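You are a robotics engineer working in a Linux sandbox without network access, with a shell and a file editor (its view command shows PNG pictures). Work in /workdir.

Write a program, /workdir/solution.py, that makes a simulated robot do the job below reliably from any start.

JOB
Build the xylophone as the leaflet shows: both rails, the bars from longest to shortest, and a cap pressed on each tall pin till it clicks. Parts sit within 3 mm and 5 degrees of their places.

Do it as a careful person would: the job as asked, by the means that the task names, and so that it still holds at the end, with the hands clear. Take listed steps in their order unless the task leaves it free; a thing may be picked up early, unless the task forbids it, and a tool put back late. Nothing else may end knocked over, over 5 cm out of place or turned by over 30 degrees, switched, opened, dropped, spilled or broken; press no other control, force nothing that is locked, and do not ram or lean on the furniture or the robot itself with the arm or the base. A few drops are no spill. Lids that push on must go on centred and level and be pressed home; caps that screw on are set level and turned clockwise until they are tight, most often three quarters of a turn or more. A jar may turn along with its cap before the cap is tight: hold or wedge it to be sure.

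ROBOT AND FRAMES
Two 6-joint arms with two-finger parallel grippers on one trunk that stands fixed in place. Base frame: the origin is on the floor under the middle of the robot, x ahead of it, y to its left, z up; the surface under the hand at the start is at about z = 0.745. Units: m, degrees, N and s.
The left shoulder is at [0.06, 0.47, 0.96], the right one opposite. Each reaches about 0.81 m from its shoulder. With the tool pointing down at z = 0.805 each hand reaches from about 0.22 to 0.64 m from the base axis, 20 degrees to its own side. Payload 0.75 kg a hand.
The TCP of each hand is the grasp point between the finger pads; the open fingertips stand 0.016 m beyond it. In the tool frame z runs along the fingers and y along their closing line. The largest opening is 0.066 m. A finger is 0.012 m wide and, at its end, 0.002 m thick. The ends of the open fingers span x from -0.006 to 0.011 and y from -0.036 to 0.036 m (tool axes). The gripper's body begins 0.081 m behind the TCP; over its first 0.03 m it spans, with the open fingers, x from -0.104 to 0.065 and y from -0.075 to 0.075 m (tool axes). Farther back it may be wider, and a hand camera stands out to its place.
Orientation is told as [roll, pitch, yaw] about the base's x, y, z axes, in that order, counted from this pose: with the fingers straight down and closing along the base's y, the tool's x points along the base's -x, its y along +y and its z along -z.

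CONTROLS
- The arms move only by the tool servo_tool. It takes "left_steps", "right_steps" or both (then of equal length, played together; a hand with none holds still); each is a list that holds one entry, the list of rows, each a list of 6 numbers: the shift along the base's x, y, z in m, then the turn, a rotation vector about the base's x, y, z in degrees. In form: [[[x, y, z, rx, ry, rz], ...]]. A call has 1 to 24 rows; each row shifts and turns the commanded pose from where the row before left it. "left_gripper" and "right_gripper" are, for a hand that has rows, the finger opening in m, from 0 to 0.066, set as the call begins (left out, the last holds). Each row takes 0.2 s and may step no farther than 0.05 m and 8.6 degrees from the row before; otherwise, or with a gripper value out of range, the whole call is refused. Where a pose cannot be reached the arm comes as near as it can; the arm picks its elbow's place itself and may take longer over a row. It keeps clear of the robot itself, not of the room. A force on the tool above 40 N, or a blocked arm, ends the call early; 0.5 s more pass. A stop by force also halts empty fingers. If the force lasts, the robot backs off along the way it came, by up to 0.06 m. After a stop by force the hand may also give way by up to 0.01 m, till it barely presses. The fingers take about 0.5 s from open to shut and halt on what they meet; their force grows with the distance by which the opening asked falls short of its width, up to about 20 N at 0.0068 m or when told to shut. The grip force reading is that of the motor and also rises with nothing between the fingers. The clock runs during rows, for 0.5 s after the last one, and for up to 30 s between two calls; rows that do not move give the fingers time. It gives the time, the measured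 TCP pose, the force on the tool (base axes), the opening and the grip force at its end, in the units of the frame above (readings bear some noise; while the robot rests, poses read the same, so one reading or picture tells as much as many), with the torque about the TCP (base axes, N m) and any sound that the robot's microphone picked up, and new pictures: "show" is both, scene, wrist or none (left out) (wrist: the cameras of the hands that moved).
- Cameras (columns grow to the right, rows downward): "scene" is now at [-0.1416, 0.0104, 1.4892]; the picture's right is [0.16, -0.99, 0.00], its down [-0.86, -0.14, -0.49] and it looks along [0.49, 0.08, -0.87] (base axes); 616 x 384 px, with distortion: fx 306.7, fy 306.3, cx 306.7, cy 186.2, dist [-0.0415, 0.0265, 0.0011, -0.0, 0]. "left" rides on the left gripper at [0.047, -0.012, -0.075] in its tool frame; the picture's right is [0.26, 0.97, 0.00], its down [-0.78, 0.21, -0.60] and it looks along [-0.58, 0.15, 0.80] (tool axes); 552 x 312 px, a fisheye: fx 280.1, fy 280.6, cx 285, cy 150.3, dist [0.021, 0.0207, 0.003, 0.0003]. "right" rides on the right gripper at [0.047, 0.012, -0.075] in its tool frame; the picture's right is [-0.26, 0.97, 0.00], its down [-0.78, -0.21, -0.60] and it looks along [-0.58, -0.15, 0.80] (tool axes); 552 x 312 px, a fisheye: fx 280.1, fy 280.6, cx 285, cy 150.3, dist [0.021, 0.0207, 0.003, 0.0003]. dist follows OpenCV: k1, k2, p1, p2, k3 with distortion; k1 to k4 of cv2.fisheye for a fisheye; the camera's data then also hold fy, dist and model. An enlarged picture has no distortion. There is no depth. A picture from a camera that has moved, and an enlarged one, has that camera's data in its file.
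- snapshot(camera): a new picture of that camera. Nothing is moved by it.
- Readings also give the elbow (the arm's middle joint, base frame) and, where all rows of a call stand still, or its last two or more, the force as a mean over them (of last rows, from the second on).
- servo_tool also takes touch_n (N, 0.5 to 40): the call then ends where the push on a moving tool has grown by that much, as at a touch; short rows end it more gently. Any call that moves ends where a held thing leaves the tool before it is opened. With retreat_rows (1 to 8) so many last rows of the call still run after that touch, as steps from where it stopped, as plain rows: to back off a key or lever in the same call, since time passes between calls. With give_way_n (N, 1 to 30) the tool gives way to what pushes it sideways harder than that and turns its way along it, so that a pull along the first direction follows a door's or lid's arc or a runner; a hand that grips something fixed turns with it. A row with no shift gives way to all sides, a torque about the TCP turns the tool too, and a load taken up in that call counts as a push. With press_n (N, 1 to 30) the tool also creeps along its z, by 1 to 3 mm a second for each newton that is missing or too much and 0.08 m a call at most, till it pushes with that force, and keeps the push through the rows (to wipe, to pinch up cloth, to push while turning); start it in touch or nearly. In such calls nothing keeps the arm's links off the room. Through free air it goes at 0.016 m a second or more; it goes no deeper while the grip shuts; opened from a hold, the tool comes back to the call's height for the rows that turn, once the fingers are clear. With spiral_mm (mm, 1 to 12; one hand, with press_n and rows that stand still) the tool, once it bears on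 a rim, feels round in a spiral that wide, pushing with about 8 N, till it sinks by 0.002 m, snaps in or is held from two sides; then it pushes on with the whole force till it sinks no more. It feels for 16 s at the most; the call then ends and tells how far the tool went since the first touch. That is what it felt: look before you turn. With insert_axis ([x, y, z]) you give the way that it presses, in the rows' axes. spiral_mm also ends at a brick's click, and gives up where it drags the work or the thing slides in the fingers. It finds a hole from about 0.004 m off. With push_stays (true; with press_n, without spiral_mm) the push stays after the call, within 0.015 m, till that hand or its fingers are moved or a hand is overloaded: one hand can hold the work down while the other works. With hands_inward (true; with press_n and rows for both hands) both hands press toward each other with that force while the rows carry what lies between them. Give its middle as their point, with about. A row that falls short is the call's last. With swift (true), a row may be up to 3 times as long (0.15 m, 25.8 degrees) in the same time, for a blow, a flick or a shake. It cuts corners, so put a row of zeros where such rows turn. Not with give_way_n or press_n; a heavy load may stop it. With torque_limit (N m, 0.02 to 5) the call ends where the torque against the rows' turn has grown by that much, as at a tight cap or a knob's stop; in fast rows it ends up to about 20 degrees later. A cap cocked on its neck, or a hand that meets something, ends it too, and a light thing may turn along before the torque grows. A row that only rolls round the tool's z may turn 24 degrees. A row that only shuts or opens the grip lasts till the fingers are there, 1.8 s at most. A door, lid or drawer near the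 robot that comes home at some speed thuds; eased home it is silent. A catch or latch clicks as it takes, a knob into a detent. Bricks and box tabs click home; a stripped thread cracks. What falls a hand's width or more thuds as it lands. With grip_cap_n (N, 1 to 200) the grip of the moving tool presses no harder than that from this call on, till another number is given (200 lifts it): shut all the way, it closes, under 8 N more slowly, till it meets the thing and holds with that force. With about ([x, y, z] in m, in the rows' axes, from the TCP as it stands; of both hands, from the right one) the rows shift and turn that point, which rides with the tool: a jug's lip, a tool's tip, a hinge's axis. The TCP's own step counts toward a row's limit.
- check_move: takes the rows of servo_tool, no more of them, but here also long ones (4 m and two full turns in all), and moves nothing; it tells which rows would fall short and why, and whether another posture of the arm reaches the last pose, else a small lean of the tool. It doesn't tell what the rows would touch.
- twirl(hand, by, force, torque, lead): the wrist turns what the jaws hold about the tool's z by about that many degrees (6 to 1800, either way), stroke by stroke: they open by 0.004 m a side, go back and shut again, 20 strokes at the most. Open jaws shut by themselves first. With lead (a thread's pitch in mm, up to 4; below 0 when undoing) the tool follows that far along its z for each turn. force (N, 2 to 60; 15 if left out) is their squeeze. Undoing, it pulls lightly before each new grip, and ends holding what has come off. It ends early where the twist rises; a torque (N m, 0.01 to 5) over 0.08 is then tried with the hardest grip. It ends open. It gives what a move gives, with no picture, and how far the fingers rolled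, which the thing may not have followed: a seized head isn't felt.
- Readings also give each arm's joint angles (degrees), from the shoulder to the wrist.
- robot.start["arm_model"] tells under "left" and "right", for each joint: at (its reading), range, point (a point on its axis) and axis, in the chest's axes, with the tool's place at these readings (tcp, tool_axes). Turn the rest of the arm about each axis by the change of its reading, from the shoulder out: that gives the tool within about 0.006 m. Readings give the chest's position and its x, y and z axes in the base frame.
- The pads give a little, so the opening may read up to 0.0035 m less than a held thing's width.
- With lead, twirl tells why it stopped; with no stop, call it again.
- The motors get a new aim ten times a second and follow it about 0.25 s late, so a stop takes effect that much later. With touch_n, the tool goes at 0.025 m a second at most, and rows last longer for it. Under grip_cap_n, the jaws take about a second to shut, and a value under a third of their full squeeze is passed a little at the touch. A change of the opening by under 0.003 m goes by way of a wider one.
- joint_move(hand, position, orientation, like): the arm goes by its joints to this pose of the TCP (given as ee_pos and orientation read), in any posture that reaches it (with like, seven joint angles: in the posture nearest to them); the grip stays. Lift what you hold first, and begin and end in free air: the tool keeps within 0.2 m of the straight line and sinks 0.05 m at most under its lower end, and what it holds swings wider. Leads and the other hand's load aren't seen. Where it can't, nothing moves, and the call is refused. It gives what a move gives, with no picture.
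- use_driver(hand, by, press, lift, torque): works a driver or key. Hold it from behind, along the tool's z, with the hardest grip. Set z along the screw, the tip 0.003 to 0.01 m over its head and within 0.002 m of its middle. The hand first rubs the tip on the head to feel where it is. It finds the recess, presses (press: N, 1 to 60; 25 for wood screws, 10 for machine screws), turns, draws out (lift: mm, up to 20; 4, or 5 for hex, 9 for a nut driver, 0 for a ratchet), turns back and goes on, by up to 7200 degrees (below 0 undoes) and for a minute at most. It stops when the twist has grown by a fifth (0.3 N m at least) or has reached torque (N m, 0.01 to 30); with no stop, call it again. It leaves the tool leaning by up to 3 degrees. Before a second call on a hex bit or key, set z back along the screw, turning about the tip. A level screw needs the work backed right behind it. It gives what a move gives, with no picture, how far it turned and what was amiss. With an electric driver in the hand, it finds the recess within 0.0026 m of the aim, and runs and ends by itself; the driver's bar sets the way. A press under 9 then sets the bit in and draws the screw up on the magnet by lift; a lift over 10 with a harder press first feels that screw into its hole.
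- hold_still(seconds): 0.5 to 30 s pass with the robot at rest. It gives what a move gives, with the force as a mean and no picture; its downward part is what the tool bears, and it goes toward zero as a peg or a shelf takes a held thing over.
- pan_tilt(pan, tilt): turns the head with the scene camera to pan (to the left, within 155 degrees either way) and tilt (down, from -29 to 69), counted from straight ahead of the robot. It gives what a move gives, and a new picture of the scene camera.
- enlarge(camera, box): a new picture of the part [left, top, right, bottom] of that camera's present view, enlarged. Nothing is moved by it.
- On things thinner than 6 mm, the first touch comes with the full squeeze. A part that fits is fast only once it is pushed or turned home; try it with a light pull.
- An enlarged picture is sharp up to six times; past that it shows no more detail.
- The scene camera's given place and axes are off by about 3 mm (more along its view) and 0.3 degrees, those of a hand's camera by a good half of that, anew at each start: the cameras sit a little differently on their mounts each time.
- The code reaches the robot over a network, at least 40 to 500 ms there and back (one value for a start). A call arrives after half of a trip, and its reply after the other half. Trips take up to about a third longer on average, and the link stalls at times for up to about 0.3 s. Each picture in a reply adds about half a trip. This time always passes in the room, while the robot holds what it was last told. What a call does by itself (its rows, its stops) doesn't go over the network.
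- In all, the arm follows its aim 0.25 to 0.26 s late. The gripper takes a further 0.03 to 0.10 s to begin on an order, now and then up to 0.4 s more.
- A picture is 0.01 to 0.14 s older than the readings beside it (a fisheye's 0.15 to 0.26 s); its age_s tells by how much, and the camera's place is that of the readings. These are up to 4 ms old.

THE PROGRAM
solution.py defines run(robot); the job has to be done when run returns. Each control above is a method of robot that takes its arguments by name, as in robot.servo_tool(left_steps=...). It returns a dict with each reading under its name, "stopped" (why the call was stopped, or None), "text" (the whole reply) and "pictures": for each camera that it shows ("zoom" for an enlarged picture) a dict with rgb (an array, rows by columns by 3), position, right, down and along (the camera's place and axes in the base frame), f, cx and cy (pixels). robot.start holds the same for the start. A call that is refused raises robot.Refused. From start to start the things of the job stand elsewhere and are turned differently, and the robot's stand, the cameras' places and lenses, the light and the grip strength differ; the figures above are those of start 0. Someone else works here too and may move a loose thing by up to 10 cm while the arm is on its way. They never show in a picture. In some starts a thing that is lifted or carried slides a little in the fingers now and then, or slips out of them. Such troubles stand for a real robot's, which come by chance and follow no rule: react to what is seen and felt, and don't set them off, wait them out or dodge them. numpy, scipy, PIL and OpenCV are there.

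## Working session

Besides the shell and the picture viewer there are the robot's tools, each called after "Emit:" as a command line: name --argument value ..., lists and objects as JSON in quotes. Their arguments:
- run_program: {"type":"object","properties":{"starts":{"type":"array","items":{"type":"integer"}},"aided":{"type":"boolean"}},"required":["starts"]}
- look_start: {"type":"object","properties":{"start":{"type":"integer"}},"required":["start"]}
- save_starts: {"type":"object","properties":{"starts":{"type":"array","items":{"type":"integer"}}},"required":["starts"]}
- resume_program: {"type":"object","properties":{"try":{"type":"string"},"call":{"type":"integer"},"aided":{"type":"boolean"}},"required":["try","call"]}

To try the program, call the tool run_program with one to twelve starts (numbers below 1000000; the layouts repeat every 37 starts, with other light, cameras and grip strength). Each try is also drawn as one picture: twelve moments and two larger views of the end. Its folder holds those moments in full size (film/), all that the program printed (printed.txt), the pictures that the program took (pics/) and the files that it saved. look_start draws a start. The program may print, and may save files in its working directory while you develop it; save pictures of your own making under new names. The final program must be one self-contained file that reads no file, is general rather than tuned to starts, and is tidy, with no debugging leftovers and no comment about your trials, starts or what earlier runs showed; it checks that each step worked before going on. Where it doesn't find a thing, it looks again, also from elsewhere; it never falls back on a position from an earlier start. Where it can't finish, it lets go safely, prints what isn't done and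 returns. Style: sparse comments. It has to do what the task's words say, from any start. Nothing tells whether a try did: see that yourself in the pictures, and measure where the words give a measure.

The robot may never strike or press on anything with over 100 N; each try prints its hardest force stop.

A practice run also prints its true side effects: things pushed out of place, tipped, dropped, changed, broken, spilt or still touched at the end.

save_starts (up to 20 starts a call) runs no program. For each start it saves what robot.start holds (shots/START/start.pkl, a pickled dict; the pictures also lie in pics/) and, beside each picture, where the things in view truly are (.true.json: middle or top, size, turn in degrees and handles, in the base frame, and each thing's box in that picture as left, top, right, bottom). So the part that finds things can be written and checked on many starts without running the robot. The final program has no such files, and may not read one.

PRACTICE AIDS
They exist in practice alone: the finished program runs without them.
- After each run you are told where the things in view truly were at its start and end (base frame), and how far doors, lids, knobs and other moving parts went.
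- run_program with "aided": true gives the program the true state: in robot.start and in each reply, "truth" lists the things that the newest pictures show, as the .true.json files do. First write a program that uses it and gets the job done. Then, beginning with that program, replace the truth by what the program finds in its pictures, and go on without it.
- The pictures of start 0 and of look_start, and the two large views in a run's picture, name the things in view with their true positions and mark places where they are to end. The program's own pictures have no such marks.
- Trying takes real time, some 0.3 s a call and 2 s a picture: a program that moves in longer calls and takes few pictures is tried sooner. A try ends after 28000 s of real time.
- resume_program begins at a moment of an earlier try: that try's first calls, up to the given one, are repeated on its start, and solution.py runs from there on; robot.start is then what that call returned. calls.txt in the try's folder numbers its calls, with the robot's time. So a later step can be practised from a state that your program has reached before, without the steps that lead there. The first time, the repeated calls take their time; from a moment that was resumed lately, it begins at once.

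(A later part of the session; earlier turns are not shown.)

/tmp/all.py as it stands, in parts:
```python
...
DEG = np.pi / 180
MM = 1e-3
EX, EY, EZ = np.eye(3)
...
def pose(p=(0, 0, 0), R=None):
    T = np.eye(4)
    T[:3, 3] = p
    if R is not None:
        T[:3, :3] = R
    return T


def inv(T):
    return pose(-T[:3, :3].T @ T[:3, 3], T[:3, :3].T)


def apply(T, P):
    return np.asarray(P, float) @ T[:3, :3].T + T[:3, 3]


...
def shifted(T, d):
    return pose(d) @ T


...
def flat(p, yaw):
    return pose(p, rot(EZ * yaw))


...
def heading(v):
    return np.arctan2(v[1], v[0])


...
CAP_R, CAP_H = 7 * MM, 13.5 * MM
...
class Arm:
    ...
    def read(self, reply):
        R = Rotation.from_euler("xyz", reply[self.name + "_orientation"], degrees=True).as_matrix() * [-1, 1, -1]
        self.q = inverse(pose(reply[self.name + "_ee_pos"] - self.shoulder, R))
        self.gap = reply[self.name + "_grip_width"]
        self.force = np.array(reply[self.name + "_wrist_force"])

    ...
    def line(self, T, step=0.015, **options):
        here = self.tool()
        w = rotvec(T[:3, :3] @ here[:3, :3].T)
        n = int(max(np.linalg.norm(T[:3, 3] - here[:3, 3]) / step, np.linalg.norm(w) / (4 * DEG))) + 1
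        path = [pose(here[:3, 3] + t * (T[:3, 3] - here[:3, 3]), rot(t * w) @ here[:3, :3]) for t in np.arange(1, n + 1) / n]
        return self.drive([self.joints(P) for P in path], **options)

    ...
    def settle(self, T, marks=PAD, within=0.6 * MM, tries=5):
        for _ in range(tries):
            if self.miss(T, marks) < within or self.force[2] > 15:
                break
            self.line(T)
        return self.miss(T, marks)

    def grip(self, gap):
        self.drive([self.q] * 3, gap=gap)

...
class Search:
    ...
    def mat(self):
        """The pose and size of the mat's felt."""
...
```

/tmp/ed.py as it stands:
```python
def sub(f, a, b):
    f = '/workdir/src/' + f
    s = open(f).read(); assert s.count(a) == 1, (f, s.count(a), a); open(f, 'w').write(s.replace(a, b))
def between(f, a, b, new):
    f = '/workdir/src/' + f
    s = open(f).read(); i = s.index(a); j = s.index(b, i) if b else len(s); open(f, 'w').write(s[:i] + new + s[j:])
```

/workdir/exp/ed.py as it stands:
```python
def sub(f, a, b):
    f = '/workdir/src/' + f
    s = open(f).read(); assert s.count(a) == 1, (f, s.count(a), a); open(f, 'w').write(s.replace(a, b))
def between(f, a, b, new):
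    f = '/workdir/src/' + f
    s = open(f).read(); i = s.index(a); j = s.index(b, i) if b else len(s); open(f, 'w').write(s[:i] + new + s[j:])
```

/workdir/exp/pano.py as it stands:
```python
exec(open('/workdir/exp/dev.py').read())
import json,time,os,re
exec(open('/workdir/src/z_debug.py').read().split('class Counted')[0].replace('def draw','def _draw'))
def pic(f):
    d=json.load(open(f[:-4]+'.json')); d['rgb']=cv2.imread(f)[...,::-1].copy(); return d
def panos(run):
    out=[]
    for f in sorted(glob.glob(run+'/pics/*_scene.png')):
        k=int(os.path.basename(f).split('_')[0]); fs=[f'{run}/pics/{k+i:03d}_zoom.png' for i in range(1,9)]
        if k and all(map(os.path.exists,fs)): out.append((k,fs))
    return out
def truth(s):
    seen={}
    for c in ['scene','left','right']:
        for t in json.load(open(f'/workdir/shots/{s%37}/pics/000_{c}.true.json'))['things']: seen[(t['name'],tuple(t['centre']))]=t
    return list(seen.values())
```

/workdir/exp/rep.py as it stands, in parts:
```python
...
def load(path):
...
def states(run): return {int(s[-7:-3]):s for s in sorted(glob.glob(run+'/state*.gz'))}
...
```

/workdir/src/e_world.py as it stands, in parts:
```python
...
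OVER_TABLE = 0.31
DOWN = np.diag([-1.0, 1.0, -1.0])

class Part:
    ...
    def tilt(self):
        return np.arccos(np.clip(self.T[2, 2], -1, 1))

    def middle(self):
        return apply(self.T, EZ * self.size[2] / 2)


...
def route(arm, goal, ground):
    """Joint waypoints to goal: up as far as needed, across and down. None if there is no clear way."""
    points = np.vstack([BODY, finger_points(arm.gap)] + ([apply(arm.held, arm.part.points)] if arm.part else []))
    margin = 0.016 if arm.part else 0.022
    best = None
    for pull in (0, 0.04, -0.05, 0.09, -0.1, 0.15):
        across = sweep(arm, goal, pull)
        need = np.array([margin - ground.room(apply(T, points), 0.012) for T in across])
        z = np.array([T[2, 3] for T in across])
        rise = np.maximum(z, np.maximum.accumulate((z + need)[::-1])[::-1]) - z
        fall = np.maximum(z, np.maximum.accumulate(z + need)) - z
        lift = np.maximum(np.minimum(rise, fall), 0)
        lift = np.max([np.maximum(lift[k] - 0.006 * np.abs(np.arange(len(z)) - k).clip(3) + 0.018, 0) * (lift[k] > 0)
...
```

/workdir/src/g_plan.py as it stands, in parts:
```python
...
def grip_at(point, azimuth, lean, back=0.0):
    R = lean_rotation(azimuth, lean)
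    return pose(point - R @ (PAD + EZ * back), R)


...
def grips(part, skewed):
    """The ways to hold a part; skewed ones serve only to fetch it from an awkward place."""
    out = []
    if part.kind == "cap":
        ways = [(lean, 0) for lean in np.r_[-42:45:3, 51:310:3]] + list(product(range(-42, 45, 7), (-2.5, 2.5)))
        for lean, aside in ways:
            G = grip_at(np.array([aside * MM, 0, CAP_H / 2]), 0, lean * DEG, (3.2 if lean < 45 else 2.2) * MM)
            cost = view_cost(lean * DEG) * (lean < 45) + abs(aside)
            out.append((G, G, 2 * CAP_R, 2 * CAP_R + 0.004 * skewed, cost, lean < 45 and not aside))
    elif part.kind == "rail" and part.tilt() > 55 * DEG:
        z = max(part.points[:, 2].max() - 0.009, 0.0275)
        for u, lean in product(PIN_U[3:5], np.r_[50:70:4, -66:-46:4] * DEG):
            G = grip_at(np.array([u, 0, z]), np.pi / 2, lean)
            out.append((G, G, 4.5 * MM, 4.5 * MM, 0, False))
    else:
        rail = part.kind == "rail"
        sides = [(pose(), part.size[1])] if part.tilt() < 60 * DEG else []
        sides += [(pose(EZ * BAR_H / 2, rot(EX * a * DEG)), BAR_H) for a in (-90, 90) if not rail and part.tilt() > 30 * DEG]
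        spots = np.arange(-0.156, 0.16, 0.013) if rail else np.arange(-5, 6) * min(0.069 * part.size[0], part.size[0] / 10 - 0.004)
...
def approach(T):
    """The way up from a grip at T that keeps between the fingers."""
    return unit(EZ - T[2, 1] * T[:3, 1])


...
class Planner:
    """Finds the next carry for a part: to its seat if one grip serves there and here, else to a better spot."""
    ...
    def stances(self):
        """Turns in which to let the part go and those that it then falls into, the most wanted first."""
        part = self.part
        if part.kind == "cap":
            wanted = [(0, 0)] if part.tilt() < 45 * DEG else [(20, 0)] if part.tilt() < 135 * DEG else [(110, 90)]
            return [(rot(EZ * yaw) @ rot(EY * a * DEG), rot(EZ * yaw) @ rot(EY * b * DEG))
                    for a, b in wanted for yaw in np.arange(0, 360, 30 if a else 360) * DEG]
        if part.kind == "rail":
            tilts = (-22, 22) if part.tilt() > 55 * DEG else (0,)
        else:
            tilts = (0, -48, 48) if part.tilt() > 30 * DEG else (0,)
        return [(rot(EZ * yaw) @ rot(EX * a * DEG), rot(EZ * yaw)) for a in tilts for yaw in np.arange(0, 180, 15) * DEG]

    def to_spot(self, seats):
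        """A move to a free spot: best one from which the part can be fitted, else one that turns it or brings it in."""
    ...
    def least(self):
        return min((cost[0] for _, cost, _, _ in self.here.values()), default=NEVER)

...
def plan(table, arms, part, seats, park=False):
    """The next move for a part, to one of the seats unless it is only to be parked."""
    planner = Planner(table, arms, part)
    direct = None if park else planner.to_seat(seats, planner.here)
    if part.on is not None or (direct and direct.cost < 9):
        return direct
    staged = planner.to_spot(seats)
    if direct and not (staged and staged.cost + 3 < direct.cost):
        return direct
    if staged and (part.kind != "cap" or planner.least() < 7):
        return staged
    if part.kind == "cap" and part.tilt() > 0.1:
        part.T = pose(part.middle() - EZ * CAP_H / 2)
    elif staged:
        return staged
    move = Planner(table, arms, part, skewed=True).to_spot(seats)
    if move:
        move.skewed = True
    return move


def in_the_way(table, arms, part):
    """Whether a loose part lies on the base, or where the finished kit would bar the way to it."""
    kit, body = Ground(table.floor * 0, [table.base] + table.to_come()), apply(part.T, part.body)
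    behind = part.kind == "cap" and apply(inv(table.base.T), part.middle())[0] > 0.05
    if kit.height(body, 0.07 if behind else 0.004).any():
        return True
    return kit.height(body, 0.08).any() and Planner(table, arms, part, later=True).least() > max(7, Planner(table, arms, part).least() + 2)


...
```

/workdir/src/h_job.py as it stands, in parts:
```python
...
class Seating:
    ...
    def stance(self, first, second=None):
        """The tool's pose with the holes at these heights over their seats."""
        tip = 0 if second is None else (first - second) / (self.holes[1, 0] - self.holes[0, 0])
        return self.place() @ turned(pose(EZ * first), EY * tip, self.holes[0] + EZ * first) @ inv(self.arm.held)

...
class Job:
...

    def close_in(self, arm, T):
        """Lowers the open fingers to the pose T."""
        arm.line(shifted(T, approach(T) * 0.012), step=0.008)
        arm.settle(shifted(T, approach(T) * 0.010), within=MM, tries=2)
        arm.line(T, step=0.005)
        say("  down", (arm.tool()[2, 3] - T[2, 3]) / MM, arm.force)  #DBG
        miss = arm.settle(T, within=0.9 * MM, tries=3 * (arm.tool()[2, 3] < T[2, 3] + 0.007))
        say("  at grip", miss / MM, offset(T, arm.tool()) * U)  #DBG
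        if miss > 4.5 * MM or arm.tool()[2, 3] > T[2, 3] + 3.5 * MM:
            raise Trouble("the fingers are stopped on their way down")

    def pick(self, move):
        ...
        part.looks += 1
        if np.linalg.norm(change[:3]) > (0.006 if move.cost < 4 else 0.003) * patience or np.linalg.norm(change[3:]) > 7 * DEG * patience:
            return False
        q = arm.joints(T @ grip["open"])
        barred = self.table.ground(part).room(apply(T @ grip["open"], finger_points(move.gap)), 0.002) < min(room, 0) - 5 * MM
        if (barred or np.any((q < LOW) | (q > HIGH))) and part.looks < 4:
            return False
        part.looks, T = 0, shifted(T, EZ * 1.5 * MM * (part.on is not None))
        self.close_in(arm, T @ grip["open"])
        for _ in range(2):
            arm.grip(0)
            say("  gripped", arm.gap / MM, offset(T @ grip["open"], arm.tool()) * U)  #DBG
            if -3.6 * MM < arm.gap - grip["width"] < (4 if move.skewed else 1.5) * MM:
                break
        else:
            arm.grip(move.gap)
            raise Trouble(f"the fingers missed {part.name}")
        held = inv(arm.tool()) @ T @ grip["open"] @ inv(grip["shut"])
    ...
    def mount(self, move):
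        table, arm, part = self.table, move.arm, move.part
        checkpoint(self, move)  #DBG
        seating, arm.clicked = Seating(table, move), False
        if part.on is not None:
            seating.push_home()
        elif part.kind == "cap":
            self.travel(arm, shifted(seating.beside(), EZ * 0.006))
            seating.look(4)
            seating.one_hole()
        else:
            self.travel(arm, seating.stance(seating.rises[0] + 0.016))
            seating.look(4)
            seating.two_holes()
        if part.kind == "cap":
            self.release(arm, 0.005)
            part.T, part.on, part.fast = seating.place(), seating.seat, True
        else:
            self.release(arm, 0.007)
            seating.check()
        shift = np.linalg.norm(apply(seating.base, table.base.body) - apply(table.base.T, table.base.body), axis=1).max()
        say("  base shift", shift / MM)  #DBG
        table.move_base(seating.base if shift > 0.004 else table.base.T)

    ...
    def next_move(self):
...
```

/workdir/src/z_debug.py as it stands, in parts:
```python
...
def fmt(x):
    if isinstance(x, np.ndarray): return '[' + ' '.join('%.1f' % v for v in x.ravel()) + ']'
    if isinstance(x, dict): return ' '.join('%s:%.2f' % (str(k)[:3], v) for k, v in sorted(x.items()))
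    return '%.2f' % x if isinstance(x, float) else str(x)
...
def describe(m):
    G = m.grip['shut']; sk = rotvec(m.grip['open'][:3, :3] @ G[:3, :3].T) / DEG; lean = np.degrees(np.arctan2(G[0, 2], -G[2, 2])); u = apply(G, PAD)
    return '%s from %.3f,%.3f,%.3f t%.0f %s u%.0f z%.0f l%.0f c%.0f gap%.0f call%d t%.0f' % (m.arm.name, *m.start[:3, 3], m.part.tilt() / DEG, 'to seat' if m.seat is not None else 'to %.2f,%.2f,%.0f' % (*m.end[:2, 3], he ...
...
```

View /tmp/m.png

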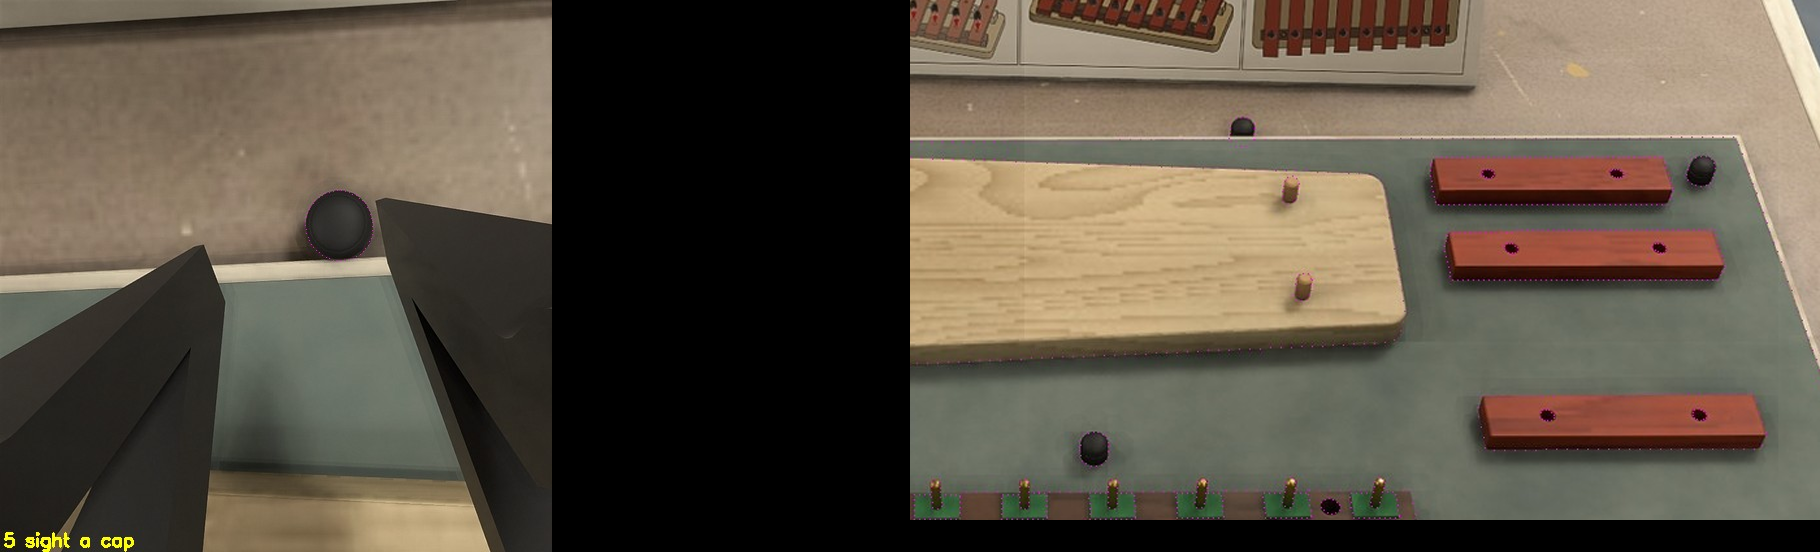

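```bash
cd /workdir; cat > /tmp/e4.py <<'E'
exec(open('/workdir/exp/ed.py').read())
sub('e_world.py','''    margin = 0.016 if arm.part else 0.022
''','''    margin = CLEARANCE[arm.part.kind] if arm.part else 0.022
''')
sub('e_world.py','''DOWN = np.diag''','''# How high parts are carried over things; a rail's free end may droop.
CLEARANCE = {"rail": 0.036, "bar": 0.016, "cap": 0.016}
DOWN = np.diag''')
sub('h_job.py','''seating.stance(seating.rises[0] + 0.016))''','''seating.stance(seating.rises[0] + CLEARANCE[part.kind]))''')
sub('h_job.py','''    def close_in(self, arm, T):
        """Lowers the open fingers to the pose T."""
        arm.line(shifted(T, approach(T) * 0.012), step=0.008)
        arm.settle(shifted(T, approach(T) * 0.010), within=MM, tries=2)
''','''    def close_in(self, arm, T, aslant=False):
        """Lowers the open fingers to the pose T; aslant, along their own length."""
        back = -0.015 * T[:3, 2] if aslant else 0.01 * approach(T)
        arm.line(shifted(T, 1.2 * back), step=0.008)
        arm.settle(shifted(T, back), within=MM, tries=2)
''')
sub('h_job.py','''        self.close_in(arm, T @ grip["open"])
''','''        self.close_in(arm, T @ grip["open"], aslant=part.toppled())
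''')
sub('e_world.py','''    def middle(self):
''','''    def toppled(self):
        """A rail on its side is taken by a pin."""
        return self.kind == "rail" and self.tilt() > 55 * DEG

    def middle(self):
''')
sub('g_plan.py','''    elif part.kind == "rail" and part.tilt() > 55 * DEG:
''','''    elif part.toppled():
''')
sub('g_plan.py','''(-22, 22) if part.tilt() > 55 * DEG else (0,)''','''(-22, 22) if part.toppled() else (0,)''')
sub('g_plan.py','''        ways = [(lean, 0) for lean in np.r_[-42:45:3, 51:310:3]] + list(product(range(-42, 45, 7), (-2.5, 2.5)))
        for lean, aside in ways:
            G = grip_at(np.array([aside * MM, 0, CAP_H / 2]), 0, lean * DEG, (3.2 if lean < 45 else 2.2) * MM)
''','''        ways = [(lean, 0, 0) for lean in np.r_[-42:45:3, 51:310:3]] + list(product(range(-42, 45, 7), (-2.5, 2.5), [0]))
        # Behind a step the fingertips reach past the cap, so that their flanks clear the edge.
        ways += [(k * lean, k * aside, up) for k in (-1, 1) for lean in range(21, 40, 3) for aside, up in ((5, 2), (6.5, 2.5)) if skewed]
        for lean, aside, up in ways:
            G = grip_at(np.array([aside * MM, 0, CAP_H / 2 + up * MM]), 0, lean * DEG, (3.2 if lean < 45 else 2.2) * MM)
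''')
s=open('/workdir/src/g_plan.py').read()
a=s.index('    staged = planner.to_spot(seats)\n'); b=s.index('def in_the_way')
s=s[:a]+'''    staged = planner.to_spot(seats)
    square = direct if direct and not (staged and staged.cost + 3 < direct.cost) else staged
    if square and planner.least() < 7:
        return square
    if part.kind == "cap" and part.tilt() > 0.1 and square is staged:
        square, part.T = None, pose(part.middle() - EZ * CAP_H / 2)
    rough = Planner(table, arms, part, skewed=True)
    move = (not square or rough.least() + 3 < planner.least()) and rough.to_spot(seats)
    if move:
        move.skewed = True
    return move or square


'''+s[b:]
open('/workdir/src/g_plan.py','w').write(s)
E
python3 /tmp/e4.py; cat > /tmp/t7.py <<'E'
exec(open('/workdir/exp/rep.py').read())
j=load('/workdir/runs/040_start61/state0030.gz'); t0=time.time(); m=j.next_move(); print(m.part.name,describe(m),m.skewed,time.time()-t0)
p=m.part; T0=p.T.copy()
for dx in (-3,-2,-1,0,1,2):
    o=[]
    for yaw in (0,3,5,8):
        p.T=shifted(T0,EX*dx*MM)@flat([0,0,0],yaw*DEG); o.append(Planner(j.table,j.arms,p,skewed=True).least())
    print(dx,fmt(np.array(o)))
for c in (328,350,373):
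    j=load('/workdir/runs/040_start266/state%04d.gz'%c); t0=time.time(); m=j.next_move(); print(m.part.name,describe(m),m.skewed,time.time()-t0, Planner(j.table,j.arms,m.part).least(), Planner(j.table,j.arms,m.part,skewed=True).least())
E
python3 /tmp/t7.py
```

```text
a cap right from 0.647,-0.123,0.745 t0 to 0.42,0.02,0 u3 z12 l30 c9 gap30 call0 t0 True 0.6783308982849121
-3 [16.0 17.5 24.3 18.1]
-2 [11.2 15.9 17.4 16.2]
-1 [9.5 10.8 15.8 9.8]
0 [8.2 9.4 9.1 9.9]
1 [8.2 7.9 9.0 8.6]
2 [6.9 8.0 7.7 8.7]
bar 8 right from 0.306,-0.313,0.751 t25 to 0.38,0.00,90 u0 z9 l28 c5 gap38 call0 t0 skew0,-8 True 3.852339267730713 9.479416285513192 4.0599456405039085
bar 8 right from 0.306,-0.313,0.751 t25 to 0.38,0.00,75 u42 z9 l28 c6 gap38 call0 t0 skew0,-8 True 5.229443788528442 9.901010998078426 4.65242827828385
bar 8 right from 0.306,-0.313,0.751 t25 to 0.38,0.00,90 u42 z9 l34 c9 gap43 call0 t0 skew12,8 True 5.445415496826172 21.640220658530456 7.317986299258703
```

```bash
cd /workdir; cat > exp/mc.py <<'E'
exec(open('/workdir/exp/rep.py').read())
RUN={}
for r in sorted(glob.glob('/workdir/runs/02[7-9]*')+glob.glob('/workdir/runs/03*')+glob.glob('/workdir/runs/04*')):
    S=states(r)
    if S and min(S)<40: RUN[int(r.split('start')[1])%37]=S[min(S)]
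if __name__=='__main__' and sys.argv[1]=='dist':
    C=[];B=[]
    for s in sorted(RUN):
        t=load(RUN[s]).table; M=inv(t.mat)
        C+=[np.r_[apply(M,c.middle())[:2],c.middle()] for c in t.caps]
        for b in t.bars+t.rails:
            if b.T is not None and (b.tilt()>5*DEG or b.T[2,3]<0.752): print(s,b.name,fmt(apply(M,b.middle())*1000),'yaw %.0f tilt %.0f'%(heading((M@b.T)[:3,0])/DEG,b.tilt()/DEG))
        print(s,'mat',fmt(t.mat[:2,3]*1000),'%.0f'%(heading(t.mat[:3,0])/DEG))
    C=np.array(C); print(np.percentile(C,[0,2,10,50,90,98,100],axis=0).round(3))
E
python3 exp/mc.py dist | paste - - | cut -c1-150
```

```text
0 bar 7 [197.8 -312.0 2.0] yaw 123 tilt 8	0 mat [469.2 -16.4] 0
1 bar 4 [-77.4 414.0 3.2] yaw 122 tilt 7	1 the maple rail [-190.1 2.4 -1.7] yaw 91 tilt 89
1 mat [513.0 130.2] 0	2 bar 4 [-56.8 405.1 3.0] yaw 98 tilt 7
2 bar 7 [205.1 -288.3 0.6] yaw 30 tilt 7	2 bar 8 [-88.2 -419.1 2.0] yaw 20 tilt 13
2 mat [469.2 -19.0] -1	3 bar 6 [65.8 -410.0 2.7] yaw 170 tilt 19
3 bar 7 [196.8 -278.8 1.6] yaw 18 tilt 7	3 mat [527.6 30.2] -1
4 bar 5 [221.1 -286.7 -0.3] yaw 139 tilt 5	4 mat [458.1 -12.9] 0
5 bar 3 [7.5 428.7 0.2] yaw 13 tilt 10	5 bar 7 [187.9 -317.9 1.8] yaw 136 tilt 8
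5 bar 8 [-108.4 -420.1 2.9] yaw 38 tilt 9	5 mat [473.5 -17.1] 0
6 bar 7 [191.4 -318.0 1.0] yaw 81 tilt 29	6 bar 8 [11.8 -409.4 -0.2] yaw 0 tilt 38
6 mat [464.2 4.8] -2	7 bar 3 [-98.6 404.5 3.6] yaw 79 tilt 8
7 bar 8 [-177.7 -312.8 0.8] yaw 90 tilt 25	7 mat [474.1 3.7] 1
8 bar 2 [-39.0 419.2 -0.1] yaw 7 tilt 16	8 bar 8 [-171.4 -276.9 2.9] yaw 80 tilt 30
8 mat [471.7 33.2] 0	9 bar 6 [-60.4 -432.7 -5.0] yaw 173 tilt 0
9 bar 7 [182.5 -308.4 4.0] yaw 134 tilt 9	9 mat [467.4 24.4] 0
10 mat [464.1 58.1] 0	11 bar 1 [-176.8 248.5 3.8] yaw 90 tilt 37
11 bar 6 [-11.3 -425.7 -5.0] yaw 177 tilt 0	11 mat [465.1 -23.8] -0
12 bar 7 [176.1 -279.3 4.0] yaw 135 tilt 10	12 mat [450.1 9.4] -1
13 bar 5 [246.8 -328.6 -4.9] yaw 68 tilt 1	13 mat [424.9 77.7] 0
14 bar 5 [-85.4 -417.4 1.5] yaw 9 tilt 15	14 mat [483.3 -17.7] 0
15 mat [469.5 -67.8] 0	16 bar 3 [129.0 407.9 3.3] yaw 15 tilt 17
16 bar 6 [-177.9 -276.5 3.0] yaw 95 tilt 26	16 mat [475.3 2.3] 0
17 bar 3 [-174.8 408.8 3.5] yaw 81 tilt 38	17 bar 7 [-86.6 -414.4 2.2] yaw 15 tilt 14
17 mat [472.3 -19.6] 0	18 mat [462.5 -33.9] 2
19 bar 4 [-143.7 419.8 2.5] yaw 90 tilt 7	19 mat [463.5 -7.9] -1
20 bar 6 [6.3 -402.1 5.0] yaw 24 tilt 16	20 bar 7 [173.4 -334.1 4.9] yaw 36 tilt 11
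20 mat [479.5 62.7] -0	21 bar 6 [-26.6 -434.6 -5.0] yaw 3 tilt 0
21 bar 7 [208.1 -244.5 0.9] yaw -0 tilt 6	21 mat [472.3 -17.3] 0
22 mat [520.2 80.4] -0	23 bar 8 [-8.5 -433.0 -5.0] yaw 177 tilt 0
23 mat [475.1 -20.1] 0	24 bar 3 [-95.0 429.9 -5.0] yaw 179 tilt 0
24 bar 8 [-114.0 -407.8 4.9] yaw 159 tilt 15	24 mat [470.1 -13.4] 0
25 mat [458.3 136.7] -1	26 bar 7 [228.4 -274.0 -1.1] yaw 2 tilt 5
26 bar 8 [-116.3 -426.6 -5.0] yaw 170 tilt 0	26 mat [466.4 -22.4] 0
[[-0.21 -0.45  0.27 -0.47  0.75]	 [-0.19 -0.44  0.28 -0.43  0.75]
 [-0.18 -0.39  0.29 -0.38  0.75]	 [-0.11 -0.03  0.36 -0.04  0.76]
 [ 0.13  0.39  0.6   0.4   0.76]	 [ 0.2   0.43  0.67  0.49  0.76]
 [ 0.22  0.45  0.71  0.55  0.76]]	
```

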